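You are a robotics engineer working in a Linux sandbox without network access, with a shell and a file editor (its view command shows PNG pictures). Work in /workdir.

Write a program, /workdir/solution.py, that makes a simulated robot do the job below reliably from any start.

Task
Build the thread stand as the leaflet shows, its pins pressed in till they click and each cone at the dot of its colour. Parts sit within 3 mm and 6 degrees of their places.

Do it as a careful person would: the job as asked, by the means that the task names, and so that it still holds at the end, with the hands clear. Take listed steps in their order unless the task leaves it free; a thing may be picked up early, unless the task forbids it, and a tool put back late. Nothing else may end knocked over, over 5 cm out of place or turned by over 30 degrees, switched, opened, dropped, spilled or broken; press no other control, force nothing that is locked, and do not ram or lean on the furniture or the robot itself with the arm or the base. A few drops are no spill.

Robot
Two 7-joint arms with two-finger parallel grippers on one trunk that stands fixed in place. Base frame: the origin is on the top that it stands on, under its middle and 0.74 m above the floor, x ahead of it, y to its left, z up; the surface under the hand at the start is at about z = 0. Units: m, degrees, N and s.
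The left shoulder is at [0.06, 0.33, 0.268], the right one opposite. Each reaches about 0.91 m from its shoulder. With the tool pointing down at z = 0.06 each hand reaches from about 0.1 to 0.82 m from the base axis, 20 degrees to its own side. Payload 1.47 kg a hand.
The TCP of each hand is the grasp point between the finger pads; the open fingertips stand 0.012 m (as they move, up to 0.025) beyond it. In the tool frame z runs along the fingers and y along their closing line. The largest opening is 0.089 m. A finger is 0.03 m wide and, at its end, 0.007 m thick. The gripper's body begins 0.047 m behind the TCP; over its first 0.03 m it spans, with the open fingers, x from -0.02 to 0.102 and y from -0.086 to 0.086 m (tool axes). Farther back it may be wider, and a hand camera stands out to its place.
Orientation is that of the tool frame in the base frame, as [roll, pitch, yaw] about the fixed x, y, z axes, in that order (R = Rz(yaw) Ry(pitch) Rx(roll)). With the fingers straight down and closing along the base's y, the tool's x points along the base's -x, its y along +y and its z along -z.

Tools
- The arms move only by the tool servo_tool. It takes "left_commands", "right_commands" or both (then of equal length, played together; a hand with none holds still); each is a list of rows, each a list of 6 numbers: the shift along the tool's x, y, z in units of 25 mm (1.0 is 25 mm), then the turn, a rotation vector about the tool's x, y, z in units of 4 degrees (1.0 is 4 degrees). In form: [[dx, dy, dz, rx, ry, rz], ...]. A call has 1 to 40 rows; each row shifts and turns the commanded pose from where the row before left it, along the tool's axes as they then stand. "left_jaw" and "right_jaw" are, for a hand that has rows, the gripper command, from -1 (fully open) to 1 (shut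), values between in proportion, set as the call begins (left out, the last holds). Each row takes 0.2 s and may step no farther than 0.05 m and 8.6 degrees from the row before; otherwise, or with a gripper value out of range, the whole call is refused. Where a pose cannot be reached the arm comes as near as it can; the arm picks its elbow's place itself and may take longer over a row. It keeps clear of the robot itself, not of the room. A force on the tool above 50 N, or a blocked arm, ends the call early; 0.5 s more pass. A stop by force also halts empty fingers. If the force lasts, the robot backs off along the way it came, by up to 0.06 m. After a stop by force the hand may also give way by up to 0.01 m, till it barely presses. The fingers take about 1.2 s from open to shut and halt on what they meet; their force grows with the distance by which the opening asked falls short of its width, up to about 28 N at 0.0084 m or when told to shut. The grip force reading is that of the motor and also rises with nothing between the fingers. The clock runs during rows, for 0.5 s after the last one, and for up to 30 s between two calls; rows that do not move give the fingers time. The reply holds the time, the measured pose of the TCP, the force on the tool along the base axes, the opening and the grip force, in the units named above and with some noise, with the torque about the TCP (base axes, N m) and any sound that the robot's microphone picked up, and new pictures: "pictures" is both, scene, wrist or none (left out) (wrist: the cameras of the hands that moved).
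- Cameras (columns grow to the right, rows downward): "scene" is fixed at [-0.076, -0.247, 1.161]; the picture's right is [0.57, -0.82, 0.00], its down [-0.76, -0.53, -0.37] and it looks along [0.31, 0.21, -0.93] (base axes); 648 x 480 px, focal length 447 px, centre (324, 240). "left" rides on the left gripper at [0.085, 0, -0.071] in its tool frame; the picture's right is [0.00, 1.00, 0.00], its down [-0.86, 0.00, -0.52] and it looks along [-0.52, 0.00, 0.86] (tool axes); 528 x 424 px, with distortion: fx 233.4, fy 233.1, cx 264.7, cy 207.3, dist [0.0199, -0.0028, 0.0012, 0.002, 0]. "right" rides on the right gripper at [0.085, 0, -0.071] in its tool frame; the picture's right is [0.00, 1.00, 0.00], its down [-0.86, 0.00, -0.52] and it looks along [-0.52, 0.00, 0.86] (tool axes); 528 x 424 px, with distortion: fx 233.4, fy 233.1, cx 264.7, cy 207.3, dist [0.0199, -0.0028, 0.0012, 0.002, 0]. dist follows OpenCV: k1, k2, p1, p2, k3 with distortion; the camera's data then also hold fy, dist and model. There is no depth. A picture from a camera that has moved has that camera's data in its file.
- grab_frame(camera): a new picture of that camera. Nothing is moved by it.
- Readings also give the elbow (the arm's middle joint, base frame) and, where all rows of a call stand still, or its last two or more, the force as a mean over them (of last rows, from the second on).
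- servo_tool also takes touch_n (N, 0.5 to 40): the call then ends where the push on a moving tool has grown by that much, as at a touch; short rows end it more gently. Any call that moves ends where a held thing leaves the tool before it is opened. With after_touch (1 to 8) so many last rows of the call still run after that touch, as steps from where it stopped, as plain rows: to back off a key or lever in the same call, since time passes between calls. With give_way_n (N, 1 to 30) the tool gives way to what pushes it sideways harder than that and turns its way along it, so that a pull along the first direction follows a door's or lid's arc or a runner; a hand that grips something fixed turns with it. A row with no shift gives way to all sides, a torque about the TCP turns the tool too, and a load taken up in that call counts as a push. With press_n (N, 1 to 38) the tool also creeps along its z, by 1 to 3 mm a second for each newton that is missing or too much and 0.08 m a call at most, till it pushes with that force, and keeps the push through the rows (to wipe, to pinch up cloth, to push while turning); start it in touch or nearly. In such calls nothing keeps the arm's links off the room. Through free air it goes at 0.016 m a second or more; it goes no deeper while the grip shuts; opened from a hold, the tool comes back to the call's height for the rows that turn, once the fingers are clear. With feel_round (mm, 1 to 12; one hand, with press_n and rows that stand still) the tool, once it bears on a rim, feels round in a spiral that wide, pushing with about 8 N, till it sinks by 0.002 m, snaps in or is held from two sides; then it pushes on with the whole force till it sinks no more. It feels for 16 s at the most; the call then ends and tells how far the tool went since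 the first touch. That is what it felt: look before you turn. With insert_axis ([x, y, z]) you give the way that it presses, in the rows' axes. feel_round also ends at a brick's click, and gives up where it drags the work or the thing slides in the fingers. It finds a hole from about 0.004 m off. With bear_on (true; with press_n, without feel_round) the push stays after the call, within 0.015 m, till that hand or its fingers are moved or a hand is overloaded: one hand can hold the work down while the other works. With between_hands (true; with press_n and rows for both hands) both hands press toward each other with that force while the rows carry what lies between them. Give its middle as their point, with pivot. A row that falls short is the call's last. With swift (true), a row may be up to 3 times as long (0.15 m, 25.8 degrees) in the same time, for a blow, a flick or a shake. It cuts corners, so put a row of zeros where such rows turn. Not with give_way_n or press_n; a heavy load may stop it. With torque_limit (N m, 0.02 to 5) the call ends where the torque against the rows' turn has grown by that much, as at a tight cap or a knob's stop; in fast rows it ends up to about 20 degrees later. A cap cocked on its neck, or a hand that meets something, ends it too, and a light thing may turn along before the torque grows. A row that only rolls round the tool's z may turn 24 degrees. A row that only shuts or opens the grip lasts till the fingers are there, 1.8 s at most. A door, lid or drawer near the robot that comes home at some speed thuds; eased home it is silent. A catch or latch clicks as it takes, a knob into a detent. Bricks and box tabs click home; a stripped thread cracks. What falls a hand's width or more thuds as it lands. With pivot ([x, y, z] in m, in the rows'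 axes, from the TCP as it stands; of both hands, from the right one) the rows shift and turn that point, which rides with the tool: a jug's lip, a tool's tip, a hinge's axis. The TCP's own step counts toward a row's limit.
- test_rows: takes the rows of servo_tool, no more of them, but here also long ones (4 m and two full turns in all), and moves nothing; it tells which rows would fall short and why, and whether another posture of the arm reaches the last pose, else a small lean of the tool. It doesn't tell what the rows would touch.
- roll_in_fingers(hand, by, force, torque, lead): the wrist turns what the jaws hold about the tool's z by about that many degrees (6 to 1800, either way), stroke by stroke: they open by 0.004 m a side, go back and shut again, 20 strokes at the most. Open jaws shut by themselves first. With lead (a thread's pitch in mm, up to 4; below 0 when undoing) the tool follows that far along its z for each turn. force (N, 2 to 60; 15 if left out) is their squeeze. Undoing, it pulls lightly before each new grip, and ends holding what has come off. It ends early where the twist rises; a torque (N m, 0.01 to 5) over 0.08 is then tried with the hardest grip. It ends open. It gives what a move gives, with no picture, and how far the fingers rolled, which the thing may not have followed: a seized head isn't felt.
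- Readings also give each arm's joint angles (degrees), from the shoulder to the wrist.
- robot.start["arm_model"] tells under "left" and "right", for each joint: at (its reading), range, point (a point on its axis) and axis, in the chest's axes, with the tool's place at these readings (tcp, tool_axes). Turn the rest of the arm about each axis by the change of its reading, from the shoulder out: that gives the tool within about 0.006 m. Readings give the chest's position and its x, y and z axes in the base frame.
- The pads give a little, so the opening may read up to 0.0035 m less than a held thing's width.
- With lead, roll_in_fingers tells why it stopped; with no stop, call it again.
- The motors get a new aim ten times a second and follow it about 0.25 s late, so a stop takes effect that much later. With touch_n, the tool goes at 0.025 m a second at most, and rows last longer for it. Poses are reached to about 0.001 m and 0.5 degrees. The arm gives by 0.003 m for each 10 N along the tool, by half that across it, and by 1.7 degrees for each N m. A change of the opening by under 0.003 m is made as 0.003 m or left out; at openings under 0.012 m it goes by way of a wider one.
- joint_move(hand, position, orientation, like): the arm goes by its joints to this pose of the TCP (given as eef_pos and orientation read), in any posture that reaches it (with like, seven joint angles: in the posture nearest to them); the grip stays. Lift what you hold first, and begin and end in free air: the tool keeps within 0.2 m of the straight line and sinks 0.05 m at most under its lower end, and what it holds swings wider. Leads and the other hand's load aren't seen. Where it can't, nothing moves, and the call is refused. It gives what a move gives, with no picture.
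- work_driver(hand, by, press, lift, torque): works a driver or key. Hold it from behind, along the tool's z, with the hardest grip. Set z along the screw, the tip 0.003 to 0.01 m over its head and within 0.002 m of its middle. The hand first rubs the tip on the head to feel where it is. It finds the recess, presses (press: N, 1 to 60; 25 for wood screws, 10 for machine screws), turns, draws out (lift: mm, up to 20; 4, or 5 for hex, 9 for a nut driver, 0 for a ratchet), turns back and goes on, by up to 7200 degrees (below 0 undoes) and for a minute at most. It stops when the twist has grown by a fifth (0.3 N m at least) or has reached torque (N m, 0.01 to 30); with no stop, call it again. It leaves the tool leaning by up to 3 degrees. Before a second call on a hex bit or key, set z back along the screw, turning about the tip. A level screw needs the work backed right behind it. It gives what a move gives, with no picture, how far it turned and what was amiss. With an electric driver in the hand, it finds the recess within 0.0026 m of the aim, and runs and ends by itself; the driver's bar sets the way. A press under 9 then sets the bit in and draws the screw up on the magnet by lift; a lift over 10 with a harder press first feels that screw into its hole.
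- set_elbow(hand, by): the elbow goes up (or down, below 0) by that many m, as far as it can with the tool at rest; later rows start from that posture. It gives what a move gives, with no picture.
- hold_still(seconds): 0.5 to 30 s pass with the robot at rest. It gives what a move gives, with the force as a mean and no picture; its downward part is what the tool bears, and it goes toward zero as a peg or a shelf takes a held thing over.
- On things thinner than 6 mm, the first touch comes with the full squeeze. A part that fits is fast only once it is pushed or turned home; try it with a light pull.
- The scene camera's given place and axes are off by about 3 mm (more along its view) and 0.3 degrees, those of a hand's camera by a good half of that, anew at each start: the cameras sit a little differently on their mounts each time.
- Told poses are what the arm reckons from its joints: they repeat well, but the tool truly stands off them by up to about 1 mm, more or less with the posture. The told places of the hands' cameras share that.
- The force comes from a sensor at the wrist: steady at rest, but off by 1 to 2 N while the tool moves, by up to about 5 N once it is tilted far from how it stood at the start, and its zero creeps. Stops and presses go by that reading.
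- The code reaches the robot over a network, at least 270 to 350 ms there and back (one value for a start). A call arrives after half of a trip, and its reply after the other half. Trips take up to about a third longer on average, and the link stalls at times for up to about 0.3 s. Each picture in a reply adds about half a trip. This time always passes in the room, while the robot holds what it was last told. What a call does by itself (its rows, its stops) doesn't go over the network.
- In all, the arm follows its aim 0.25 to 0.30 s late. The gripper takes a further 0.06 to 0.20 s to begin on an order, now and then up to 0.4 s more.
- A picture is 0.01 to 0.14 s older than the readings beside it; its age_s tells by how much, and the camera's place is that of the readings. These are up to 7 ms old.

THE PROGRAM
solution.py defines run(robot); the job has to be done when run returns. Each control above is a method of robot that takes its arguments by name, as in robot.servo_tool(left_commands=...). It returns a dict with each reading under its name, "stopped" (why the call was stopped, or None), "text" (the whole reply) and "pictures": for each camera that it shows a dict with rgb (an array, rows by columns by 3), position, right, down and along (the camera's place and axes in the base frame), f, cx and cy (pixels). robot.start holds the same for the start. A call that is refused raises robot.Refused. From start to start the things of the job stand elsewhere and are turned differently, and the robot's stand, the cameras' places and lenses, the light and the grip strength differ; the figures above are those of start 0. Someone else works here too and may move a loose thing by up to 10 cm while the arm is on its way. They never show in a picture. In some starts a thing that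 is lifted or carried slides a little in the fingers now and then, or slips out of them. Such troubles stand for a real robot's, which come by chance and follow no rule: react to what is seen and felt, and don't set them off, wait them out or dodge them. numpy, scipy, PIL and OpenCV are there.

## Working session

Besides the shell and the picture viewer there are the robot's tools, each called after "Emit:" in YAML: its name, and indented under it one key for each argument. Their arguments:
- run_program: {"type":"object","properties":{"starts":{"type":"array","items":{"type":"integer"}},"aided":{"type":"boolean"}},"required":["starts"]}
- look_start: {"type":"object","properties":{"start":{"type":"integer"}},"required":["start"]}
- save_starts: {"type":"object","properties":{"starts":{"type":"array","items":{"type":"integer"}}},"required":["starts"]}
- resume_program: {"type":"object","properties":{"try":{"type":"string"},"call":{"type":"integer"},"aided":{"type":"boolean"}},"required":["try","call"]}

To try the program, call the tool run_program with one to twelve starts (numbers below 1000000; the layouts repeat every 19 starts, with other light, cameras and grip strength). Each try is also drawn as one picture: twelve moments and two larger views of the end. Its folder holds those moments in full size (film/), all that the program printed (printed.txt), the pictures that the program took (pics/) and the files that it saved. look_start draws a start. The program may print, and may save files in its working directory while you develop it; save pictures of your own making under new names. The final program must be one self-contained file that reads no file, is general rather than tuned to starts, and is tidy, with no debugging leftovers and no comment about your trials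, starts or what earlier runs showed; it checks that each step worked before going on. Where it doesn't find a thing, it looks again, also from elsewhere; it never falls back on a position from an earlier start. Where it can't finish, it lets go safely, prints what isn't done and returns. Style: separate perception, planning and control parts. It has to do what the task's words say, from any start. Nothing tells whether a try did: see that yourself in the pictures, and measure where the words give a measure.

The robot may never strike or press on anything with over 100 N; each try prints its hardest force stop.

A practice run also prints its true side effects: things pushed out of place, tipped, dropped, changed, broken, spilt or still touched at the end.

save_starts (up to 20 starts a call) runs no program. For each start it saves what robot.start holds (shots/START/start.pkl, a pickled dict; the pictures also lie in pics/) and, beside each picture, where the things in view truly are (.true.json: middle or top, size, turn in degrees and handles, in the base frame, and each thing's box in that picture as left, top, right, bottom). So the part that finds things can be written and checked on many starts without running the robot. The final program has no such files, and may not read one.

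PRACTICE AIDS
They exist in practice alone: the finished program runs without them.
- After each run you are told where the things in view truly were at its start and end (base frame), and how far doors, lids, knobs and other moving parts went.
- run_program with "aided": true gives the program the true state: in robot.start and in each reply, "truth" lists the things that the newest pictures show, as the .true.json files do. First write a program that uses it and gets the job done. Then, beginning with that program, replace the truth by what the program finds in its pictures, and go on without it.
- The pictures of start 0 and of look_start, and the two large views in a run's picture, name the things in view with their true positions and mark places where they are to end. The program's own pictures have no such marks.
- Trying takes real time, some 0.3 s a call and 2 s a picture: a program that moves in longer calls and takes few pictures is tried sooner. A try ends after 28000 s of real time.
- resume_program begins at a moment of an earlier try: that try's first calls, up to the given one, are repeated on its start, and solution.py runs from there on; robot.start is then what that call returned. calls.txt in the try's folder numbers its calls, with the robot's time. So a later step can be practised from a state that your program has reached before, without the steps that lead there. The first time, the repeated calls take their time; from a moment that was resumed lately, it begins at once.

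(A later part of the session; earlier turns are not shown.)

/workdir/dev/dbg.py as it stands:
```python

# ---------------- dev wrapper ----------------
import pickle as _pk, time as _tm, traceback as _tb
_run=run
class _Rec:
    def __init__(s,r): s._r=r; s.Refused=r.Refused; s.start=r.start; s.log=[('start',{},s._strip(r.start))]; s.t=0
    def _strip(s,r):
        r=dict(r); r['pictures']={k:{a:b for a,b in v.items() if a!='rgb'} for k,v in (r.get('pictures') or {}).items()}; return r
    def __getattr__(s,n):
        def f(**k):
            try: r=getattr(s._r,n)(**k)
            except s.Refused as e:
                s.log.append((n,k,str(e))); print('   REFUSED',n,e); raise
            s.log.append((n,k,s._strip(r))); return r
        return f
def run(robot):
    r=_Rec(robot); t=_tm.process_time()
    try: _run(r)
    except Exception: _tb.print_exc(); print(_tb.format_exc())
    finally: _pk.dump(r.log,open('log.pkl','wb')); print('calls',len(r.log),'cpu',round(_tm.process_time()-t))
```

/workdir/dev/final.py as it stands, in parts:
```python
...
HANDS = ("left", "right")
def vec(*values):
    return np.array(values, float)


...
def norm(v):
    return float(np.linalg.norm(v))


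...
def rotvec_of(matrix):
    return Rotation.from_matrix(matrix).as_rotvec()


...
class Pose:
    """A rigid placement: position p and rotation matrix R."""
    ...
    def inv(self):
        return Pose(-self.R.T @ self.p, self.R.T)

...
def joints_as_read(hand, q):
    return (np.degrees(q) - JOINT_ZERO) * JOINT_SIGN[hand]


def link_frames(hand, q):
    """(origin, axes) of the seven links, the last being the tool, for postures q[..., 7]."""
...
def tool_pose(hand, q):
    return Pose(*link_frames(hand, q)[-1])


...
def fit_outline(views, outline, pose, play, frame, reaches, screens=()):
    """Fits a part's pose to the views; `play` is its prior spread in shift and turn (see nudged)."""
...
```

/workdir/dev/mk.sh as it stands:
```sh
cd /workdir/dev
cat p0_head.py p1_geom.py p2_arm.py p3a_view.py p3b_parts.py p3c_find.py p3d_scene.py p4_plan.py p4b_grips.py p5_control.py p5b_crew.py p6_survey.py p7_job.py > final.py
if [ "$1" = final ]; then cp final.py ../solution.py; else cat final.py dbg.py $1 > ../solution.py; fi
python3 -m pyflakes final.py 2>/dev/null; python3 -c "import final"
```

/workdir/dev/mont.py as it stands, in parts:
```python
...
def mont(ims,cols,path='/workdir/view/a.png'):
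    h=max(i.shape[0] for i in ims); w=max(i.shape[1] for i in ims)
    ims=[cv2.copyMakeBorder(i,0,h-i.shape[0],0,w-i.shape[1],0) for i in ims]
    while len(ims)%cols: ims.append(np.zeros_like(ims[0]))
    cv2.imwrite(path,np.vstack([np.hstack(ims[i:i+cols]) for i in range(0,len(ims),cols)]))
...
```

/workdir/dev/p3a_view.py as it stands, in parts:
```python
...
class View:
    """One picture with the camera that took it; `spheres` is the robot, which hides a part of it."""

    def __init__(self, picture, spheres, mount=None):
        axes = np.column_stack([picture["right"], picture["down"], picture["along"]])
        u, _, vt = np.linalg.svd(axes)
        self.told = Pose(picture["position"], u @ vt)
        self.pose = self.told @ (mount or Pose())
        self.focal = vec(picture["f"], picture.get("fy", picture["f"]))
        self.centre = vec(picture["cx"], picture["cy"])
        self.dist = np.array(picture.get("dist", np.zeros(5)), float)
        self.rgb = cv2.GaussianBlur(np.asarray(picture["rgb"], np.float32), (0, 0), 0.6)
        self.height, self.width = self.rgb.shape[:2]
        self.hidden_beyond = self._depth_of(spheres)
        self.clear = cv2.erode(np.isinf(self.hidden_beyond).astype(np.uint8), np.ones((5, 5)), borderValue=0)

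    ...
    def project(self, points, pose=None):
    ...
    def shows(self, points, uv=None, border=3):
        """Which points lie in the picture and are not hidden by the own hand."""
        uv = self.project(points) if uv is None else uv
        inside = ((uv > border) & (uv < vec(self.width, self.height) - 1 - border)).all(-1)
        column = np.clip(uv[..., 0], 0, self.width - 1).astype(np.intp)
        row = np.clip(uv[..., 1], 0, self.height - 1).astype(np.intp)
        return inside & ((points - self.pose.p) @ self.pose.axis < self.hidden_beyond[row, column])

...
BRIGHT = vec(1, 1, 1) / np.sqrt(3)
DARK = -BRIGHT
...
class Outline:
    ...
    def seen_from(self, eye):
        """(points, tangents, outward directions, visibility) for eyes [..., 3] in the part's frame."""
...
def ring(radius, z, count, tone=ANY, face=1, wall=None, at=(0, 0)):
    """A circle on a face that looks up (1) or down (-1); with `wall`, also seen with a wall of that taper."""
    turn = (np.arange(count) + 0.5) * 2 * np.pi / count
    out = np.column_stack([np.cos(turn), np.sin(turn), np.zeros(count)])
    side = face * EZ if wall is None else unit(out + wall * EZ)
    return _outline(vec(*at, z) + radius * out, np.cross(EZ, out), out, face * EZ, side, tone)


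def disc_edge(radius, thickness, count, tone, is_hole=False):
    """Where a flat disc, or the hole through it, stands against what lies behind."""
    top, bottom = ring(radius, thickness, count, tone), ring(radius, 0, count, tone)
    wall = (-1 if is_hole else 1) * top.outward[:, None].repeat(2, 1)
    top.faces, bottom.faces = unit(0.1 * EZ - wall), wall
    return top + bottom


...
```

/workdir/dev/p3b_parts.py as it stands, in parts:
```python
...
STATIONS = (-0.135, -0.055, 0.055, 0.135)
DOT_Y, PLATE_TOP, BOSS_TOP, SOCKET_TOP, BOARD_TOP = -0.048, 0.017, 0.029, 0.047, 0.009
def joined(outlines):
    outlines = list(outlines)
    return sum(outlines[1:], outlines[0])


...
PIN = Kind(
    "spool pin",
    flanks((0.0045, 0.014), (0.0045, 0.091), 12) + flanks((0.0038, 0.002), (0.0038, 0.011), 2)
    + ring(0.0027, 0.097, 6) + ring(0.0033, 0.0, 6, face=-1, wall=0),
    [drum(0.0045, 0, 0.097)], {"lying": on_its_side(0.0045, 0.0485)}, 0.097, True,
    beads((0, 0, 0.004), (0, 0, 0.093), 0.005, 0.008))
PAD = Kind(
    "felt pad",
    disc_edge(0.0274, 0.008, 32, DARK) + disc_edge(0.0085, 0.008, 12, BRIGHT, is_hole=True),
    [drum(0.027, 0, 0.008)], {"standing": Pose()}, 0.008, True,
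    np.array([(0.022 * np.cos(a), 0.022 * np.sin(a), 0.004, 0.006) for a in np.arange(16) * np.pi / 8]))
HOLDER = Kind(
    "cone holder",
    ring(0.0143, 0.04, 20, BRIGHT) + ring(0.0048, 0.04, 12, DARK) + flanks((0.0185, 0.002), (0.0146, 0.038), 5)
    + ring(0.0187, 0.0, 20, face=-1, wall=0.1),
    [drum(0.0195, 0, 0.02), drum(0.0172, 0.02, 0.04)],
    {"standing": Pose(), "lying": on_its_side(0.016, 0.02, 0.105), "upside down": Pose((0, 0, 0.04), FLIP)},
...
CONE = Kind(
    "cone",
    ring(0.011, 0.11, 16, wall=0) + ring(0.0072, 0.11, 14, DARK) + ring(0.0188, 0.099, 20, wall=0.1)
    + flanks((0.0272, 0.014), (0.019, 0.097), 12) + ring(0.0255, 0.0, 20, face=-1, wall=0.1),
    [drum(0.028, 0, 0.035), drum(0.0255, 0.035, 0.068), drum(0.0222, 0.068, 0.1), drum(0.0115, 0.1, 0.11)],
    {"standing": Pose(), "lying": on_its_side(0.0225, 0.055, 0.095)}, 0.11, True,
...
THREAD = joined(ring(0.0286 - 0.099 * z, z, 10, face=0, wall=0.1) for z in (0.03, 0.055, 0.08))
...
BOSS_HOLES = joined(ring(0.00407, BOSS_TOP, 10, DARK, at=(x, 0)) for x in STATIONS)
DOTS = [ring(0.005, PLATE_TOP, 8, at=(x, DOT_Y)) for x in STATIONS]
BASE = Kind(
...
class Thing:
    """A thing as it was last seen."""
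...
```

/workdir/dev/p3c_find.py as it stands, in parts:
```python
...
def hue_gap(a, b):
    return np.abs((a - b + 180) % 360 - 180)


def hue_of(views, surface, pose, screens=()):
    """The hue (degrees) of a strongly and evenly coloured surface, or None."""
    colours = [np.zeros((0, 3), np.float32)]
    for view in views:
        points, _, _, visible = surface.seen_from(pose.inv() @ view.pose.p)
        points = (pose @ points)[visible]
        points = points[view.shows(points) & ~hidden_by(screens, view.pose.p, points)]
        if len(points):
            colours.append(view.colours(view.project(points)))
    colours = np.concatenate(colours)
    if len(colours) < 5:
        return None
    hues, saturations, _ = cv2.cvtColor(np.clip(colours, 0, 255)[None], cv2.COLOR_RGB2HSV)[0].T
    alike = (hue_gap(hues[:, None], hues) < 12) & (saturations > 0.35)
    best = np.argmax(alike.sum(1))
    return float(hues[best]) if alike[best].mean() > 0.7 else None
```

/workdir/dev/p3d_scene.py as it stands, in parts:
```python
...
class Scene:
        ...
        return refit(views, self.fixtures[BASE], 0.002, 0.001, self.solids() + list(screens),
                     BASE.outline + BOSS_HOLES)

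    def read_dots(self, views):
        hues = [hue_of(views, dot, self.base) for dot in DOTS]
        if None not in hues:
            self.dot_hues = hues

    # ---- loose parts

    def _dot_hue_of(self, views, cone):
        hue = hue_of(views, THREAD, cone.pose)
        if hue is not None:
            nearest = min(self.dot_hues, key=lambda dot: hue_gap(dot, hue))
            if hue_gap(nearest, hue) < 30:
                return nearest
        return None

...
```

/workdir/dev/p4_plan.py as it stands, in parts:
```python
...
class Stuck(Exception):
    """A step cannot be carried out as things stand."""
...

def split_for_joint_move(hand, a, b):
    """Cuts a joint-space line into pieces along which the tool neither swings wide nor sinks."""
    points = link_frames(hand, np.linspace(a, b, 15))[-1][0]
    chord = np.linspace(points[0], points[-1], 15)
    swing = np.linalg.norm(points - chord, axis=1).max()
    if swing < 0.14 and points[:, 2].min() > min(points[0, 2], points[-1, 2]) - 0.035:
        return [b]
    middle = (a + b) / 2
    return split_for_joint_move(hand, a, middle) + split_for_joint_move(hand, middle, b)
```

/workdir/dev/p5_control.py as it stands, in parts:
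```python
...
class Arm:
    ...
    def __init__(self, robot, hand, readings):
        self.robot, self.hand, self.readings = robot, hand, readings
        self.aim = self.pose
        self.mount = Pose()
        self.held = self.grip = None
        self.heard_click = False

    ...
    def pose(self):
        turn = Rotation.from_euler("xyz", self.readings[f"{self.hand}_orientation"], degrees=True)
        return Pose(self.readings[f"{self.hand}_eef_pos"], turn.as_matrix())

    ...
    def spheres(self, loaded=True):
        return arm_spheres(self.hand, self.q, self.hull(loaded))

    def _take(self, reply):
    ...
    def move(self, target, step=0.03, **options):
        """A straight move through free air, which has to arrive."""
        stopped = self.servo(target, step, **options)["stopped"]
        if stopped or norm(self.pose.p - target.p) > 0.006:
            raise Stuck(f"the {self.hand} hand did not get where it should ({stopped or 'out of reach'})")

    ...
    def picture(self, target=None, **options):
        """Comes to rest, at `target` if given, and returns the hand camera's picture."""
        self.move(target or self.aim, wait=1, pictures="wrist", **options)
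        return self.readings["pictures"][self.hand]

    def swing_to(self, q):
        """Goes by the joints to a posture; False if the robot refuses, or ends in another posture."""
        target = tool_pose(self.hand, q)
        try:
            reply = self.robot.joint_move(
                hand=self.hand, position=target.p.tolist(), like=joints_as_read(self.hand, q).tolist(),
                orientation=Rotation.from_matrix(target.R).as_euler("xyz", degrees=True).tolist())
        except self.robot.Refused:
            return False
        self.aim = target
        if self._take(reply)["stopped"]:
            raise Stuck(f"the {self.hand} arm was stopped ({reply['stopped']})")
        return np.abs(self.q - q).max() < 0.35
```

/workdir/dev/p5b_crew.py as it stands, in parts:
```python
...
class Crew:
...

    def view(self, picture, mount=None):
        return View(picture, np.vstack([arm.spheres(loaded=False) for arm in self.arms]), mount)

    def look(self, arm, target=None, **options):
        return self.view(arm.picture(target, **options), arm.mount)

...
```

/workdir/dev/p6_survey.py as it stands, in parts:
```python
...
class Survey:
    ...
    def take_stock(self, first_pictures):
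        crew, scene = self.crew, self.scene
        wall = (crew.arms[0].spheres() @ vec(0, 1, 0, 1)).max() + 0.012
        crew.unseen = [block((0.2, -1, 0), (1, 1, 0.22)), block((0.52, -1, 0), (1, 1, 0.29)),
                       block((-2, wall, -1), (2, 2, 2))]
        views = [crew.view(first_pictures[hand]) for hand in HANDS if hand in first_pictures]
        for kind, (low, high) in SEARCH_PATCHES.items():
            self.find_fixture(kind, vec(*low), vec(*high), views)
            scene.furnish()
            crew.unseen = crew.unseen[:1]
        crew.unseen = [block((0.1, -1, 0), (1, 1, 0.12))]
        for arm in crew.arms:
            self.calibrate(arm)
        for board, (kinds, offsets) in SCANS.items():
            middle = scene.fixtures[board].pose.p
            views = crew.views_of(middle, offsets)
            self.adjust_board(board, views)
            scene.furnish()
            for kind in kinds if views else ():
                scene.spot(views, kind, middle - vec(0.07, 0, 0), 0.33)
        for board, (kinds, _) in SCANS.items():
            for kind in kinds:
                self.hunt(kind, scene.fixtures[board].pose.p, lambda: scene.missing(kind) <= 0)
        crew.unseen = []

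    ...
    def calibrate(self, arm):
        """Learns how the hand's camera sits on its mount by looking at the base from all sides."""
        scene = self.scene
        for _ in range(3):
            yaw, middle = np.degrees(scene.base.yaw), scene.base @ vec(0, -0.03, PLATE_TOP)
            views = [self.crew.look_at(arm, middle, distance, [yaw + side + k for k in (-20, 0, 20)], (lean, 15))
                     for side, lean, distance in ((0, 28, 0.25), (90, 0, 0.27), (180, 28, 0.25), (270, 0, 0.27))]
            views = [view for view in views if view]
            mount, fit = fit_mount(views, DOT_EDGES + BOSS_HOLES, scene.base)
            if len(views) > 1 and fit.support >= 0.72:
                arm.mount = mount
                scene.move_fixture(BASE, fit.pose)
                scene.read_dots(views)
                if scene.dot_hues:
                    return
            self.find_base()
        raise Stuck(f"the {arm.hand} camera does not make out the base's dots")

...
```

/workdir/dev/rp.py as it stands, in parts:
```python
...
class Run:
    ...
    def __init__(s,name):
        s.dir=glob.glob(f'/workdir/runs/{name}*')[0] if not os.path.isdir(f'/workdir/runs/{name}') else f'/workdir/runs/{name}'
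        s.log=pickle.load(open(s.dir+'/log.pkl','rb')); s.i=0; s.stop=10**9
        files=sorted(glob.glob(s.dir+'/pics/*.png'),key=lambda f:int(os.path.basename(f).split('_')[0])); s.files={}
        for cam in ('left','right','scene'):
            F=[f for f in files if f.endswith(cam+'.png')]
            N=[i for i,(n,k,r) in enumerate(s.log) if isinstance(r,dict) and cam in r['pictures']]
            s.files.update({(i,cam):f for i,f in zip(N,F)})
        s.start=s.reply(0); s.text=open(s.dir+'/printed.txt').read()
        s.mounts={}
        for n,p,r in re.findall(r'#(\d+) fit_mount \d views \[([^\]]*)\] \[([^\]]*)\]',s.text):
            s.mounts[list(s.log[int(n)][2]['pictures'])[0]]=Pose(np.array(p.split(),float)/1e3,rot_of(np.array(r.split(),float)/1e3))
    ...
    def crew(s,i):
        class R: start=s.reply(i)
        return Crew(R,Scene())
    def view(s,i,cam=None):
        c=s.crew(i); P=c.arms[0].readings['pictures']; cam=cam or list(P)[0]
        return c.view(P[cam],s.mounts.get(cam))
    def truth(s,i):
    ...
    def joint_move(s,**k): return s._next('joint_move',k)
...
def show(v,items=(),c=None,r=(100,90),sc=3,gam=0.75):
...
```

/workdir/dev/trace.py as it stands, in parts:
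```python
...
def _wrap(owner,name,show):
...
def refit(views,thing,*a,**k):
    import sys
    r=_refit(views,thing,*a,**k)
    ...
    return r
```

```bash
cd /workdir/dev; python3 - <<'E'
def sub(f,*pairs):
    s=open(f).read()
    for a,b in zip(pairs[::2],pairs[1::2]):
        assert a in s,(f,a); s=s.replace(a,b)
    open(f,'w').write(s)
open('ed.py','w').write('''def sub(f,*pairs):
    f='/workdir/dev/'+f; s=open(f).read()
    for a,b in zip(pairs[::2],pairs[1::2]):
        assert a in s,(f,a); s=s.replace(a,b)
    open(f,'w').write(s)
def cut(f,a,b,new):
    f='/workdir/dev/'+f; s=open(f).read(); i=s.index(a); j=s.index(b,i+1) if b else len(s)
    open(f,'w').write(s[:i]+new+s[j:])
''')
from ed import *
sub('p3a_view.py','def __init__(self, picture, spheres, mount=None):','def __init__(self, picture, spheres, mount=None, tint=1.0):',
'''        self.focal = vec(picture["f"]''','''        self.tint = tint
        self.focal = vec(picture["f"]''')
cut('p3c_find.py','def hue_of',None,'''def colours_of(views, surface, pose):
    """The colours of a surface's points, wherever a view shows them."""
    colours = [np.zeros((0, 3))]
    for view in views:
        points, _, _, visible = surface.seen_from(pose.inv() @ view.pose.p)
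        points = (pose @ points)[visible]
        points = points[view.shows(points)]
        if len(points):
            colours.append(view.colours(view.project(points)) / view.tint)
    return np.concatenate(colours).astype(np.float32)


def hue_of(colours, least_saturation):
    """The hue (degrees) that most of the colours share, or None."""
    if len(colours) < 5:
        return None
    hues, saturations, _ = cv2.cvtColor(np.maximum(colours, 0)[None], cv2.COLOR_RGB2HSV)[0].T
    alike = (hue_gap(hues[:, None], hues) < 15) & (saturations > least_saturation)
    best = np.argmax(alike.sum(1))
    return float(hues[best]) if alike[best].mean() > 0.55 else None


''')
sub('p3b_parts.py','DOTS = [','PLATE_FACE = joined(ring(0.015, PLATE_TOP, 6, at=(x, 0.03)) for x in STATIONS)\nDOTS = [')
cut('p3d_scene.py','    def read_dots','    # ---- loose','''    def read_dots(self, views):
        """Notes the hues of the dots, and returns the camera's tint, which the pale plate gives away."""
        tint = np.median(colours_of(views, PLATE_FACE, self.base), 0) / PLATE_COLOUR
        hues = [hue_of(colours_of(views, dot, self.base) / tint, 0.1) for dot in DOTS]
        if None not in hues:
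            self.dot_hues = hues
        return tint

''')
sub('p3d_scene.py','hue_of(views, THREAD, cone.pose)','hue_of(colours_of(views, THREAD, cone.pose), 0.3)')
sub('p3b_parts.py','PLATE_FACE =','PLATE_COLOUR = np.float32([1.0, 0.98, 0.89])\nPLATE_FACE =')
sub('p6_survey.py','''                scene.read_dots(views)
''','''                arm.tint = scene.read_dots(views)
''','''            views = [view for view in views if view]
            mount''','''            views = [view for view in views if view]
            mount''','''        scene = self.scene
        for _ in range(3):
''','''        scene = self.scene
        arm.tint = 1.0
        for _ in range(3):
''','''                arm.tint = scene.read_dots(views)
                if scene.dot_hues:
                    return
''','''                tint = scene.read_dots(views)
                if scene.dot_hues:
                    arm.tint = tint
                    return
''','        arm.tint = 1.0\n','')
sub('p5_control.py','self.mount = Pose()','self.mount, self.tint = Pose(), 1.0')
cut('p5_control.py','    def swing_to',None,'''    def swing_to(self, q):
        """Goes by the joints to a posture, in smaller steps where the robot refuses a large one.

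        False if the arm ends in another posture."""
        target = tool_pose(self.hand, q)
        try:
            reply = self.robot.joint_move(
                hand=self.hand, position=target.p.tolist(), like=joints_as_read(self.hand, q).tolist(),
                orientation=Rotation.from_matrix(target.R).as_euler("xyz", degrees=True).tolist())
        except self.robot.Refused:
            if np.abs(self.q - q).max() > 0.15:
                return self.swing_to((self.q + q) / 2) and self.swing_to(q)
            self.move(target)
        else:
            self.aim = target
            if self._take(reply)["stopped"]:
                raise Stuck(f"the {self.hand} arm was stopped ({reply['stopped']})")
        return np.abs(self.q - q).max() < 0.35


''')
sub('p5b_crew.py','''    def view(self, picture, mount=None):
        return View(picture, np.vstack([arm.spheres(loaded=False) for arm in self.arms]), mount)
''','''    def view(self, arm, picture):
        return View(picture, np.vstack([each.spheres(loaded=False) for each in self.arms]), arm.mount, arm.tint)
''','self.view(arm.picture(target, **options), arm.mount)','self.view(arm, arm.picture(target, **options))')
sub('p6_survey.py','[crew.view(first_pictures[hand]) for hand in HANDS if hand in first_pictures]','[crew.view(arm, first_pictures[arm.hand]) for arm in crew.arms if arm.hand in first_pictures]')
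cut('p4_plan.py','def split_for_joint_move',None,'''def split_for_joint_move(hand, a, b):
    """Cuts a joint-space line into pieces along which the tool neither swings wide nor sinks.

    Where the wrist passes through its straight position or lifts the tool, the pieces are short."""
    q = np.linspace(a, b, 15)
    points, axes = link_frames(hand, q)[-1]
    swing = np.linalg.norm(points - np.linspace(points[0], points[-1], 15), axis=1).max()
    sink = min(points[0, 2], points[-1, 2]) - points[:, 2].min()
    is_awkward = np.abs(q[:, 5]).min() < 0.25 or axes[:, 2, 2].max() > -0.45
    if swing < 0.14 and sink < 0.035 and not (is_awkward and np.abs(b - a).max() > 0.4):
        return [b]
    middle = (a + b) / 2
    return split_for_joint_move(hand, a, middle) + split_for_joint_move(hand, middle, b)


''')
sub('rp.py','return c.view(P[cam],s.mounts.get(cam))','a=c.arms[cam=="right"]; a.mount=s.mounts.get(cam); return c.view(a,P[cam])')
E
sh mk.sh trace.py; cd ..; dev/py <<'E'
R=Run('011_start7'); ims=[]
for ii,c in (((136,137),(0.333,0.26)),((152,153),(0.245,0.26))):
    V=[R.view(i) for i in ii]
    for r in (0.027,0.0274,0.0278):
        ol=disc_edge(r,0.008,32,DARK)+disc_edge(0.0085,0.008,12,BRIGHT,True)
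        for v in V:
            f=refit([v],Thing(PAD,Pose((*c,0.009))),0.004,0.003,outline=ol); print(r,(f.pose.p-[*c,0.009])*1e3,round(f.support,2),end=' | ')
        print()
    ims.append(show(V[1],[(PAD.outline,Pose((*c,0.009)),(0,0,255))],r=(70,70),sc=3))
for i,k,c in ((212,HOLDER,(0.42,0.214)),(226,HOLDER,(0.42,0.281)),(73,PIN,(0.5,0.2145)),(120,PIN,(0.5,0.4155)),(270,CONE,(0.226,-0.355))):
    v=R.view(i); t=Thing(k,Pose((*c,0.009))); f=refit([v],t,0.004,0.003); print(i,(f.pose.p-t.pose.p)*1e3,f.support,v.pose.axis)
    ims.append(show(v,[(k.outline,t.pose,(0,0,255))],c=t.middle,r=(70,70),sc=3))
mont(ims,4)
E
```

```text
0.027 [-0.81  1.42  6.88] 0.94 | 0.027 [-0.94  1.24  4.6 ] 0.92 | 
0.0274 [-1.8   0.88  3.97] 0.96 | 0.0274 [-1.93  0.69  2.68] 0.93 | 
0.0278 [-2.78  0.35  1.12] 0.97 | 0.0278 [-2.92  0.14  0.76] 0.93 | 
0.027 [-3.3  -2.03  7.19] 0.93 | 0.027 [-3.44 -2.17  5.12] 0.88 | 
0.0274 [-2.96 -0.97  4.27] 0.95 | 0.0274 [-3.06 -1.1   3.19] 0.89 | 
0.0278 [-2.62  0.07  1.37] 0.96 | 0.0278 [-2.67 -0.04  1.23] 0.89 | 
212 [-2.68  0.25  1.27] 0.8352603393300387 [-0.33 -0.4  -0.86]
226 [-3.04 -0.42 -0.37] 0.7931251449333245 [-0.17 -0.49 -0.86]
73 [-0.59 -1.17 -0.19] 0.7513280352324212 [-0.   -0.52 -0.86]
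120 [-3.02 -0.23  1.2 ] 0.7162255694865723 [-0.   -0.52 -0.86]
270 [-0.38 -0.64  1.53] 0.8056370249720551 [-0.34  0.39 -0.86]
```

View /workdir/view/a.png

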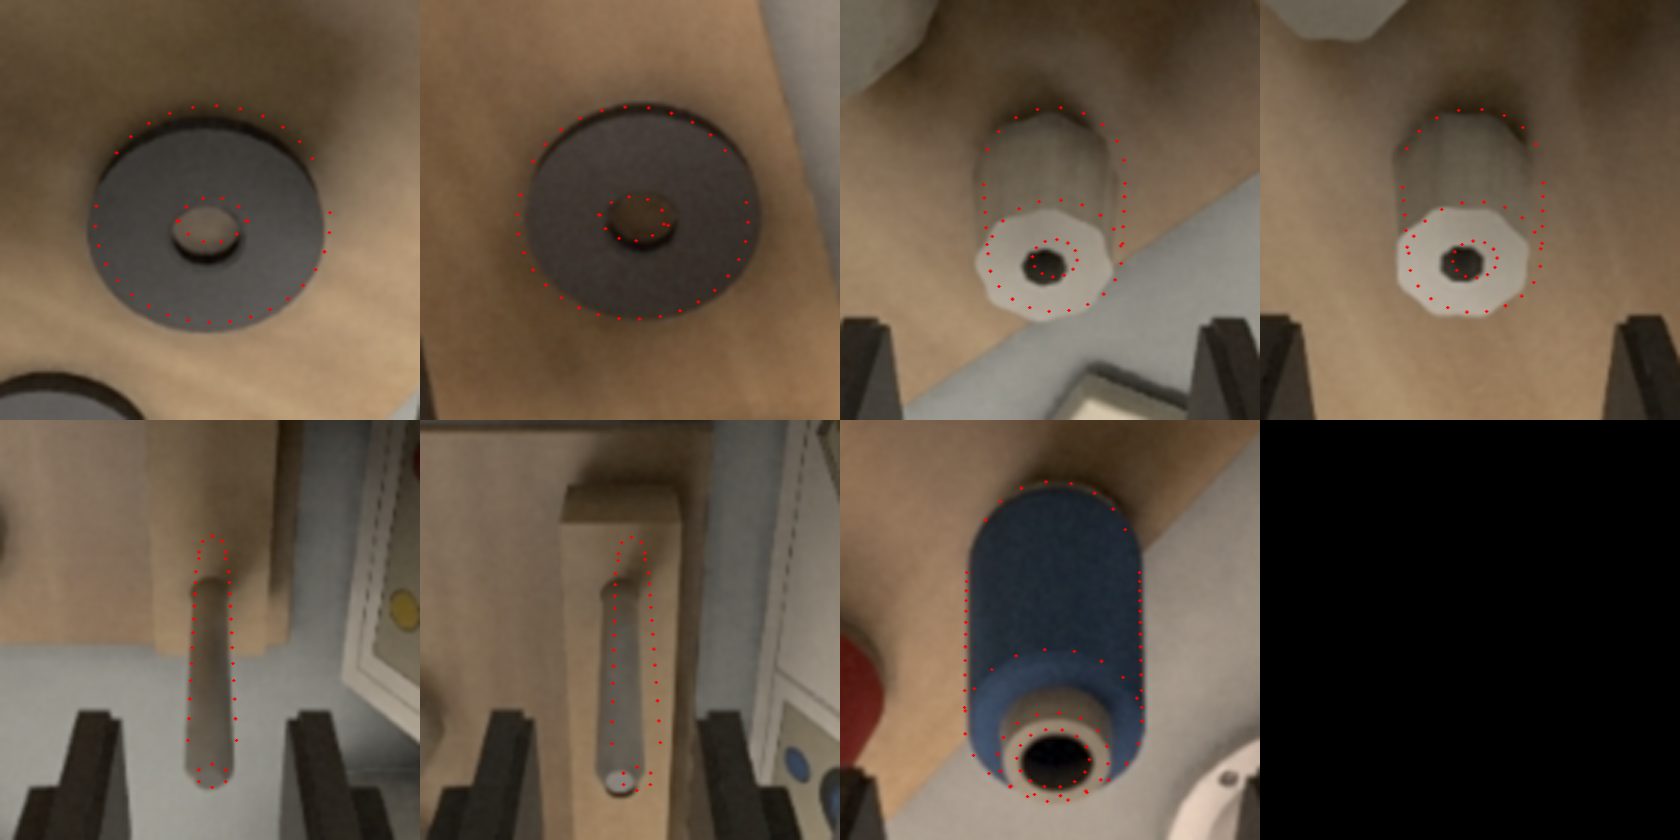

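```bash
cd /workdir/dev; python3 - <<'E'
from ed import *
sub('p3b_parts.py','disc_edge(0.0274,','disc_edge(0.0279,')
cut('dbg.py','def run(robot):',None,'''def run(robot):
    import io,contextlib
    r=_Rec(robot); t=_tm.process_time(); out=io.StringIO()
    with contextlib.redirect_stdout(out):
        try: _run(r)
        except Exception: print(_tb.format_exc())
    _pk.dump(r.log,open('log.pkl','wb')); open('trace.txt','w').write(out.getvalue())
    L=[l for l in out.getvalue().splitlines() if not l.startswith('   ') and not l.endswith(': done')]
    print('\\n'.join(l[:110] for l in L[-4:]),'cpu',round(_tm.process_time()-t))
''')
sub('rp.py',"open(s.dir+'/printed.txt')","open(s.dir+('/trace.txt' if os.path.exists(s.dir+'/trace.txt') else '/printed.txt'))")
open('trace.py','a').write('''
def _held(r,crew,arm,*a,**k):
    if not arm.held: return
    load=arm.load; fr=Pose(load.pose@vec(*arm.grip.hold.point),arm.pose.R)
    f=fit_outline([r],load.kind.outline,load.pose,vec(.003,.001,.003,.01,.05,.01),fr,(8,4,2,1.5)); d=fr.inv()@f.pose@load.pose.inv()@fr
    m=f'held d{d.p*1e3} r{np.degrees(rotvec_of(d.R))} s{f.support:.2f}/{f.seen} w{arm.opening}'
    T=arm.readings.get('truth') or []; T=T.get('things',T) if isinstance(T,dict) else T
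    T=[t for t in T if load.kind.name in t['name'] and norm(load.middle-t['centre'])<0.04]
    if T: m+=f" TRUE d{arm.pose.R.T@(T[0]['centre']-load.middle)*1e3} tilt {T[0]['tilt']}"
    return m
_wrap(Crew,'look',_held)
''')
E
sh mk.sh trace.py
```

```text
(no output)
```

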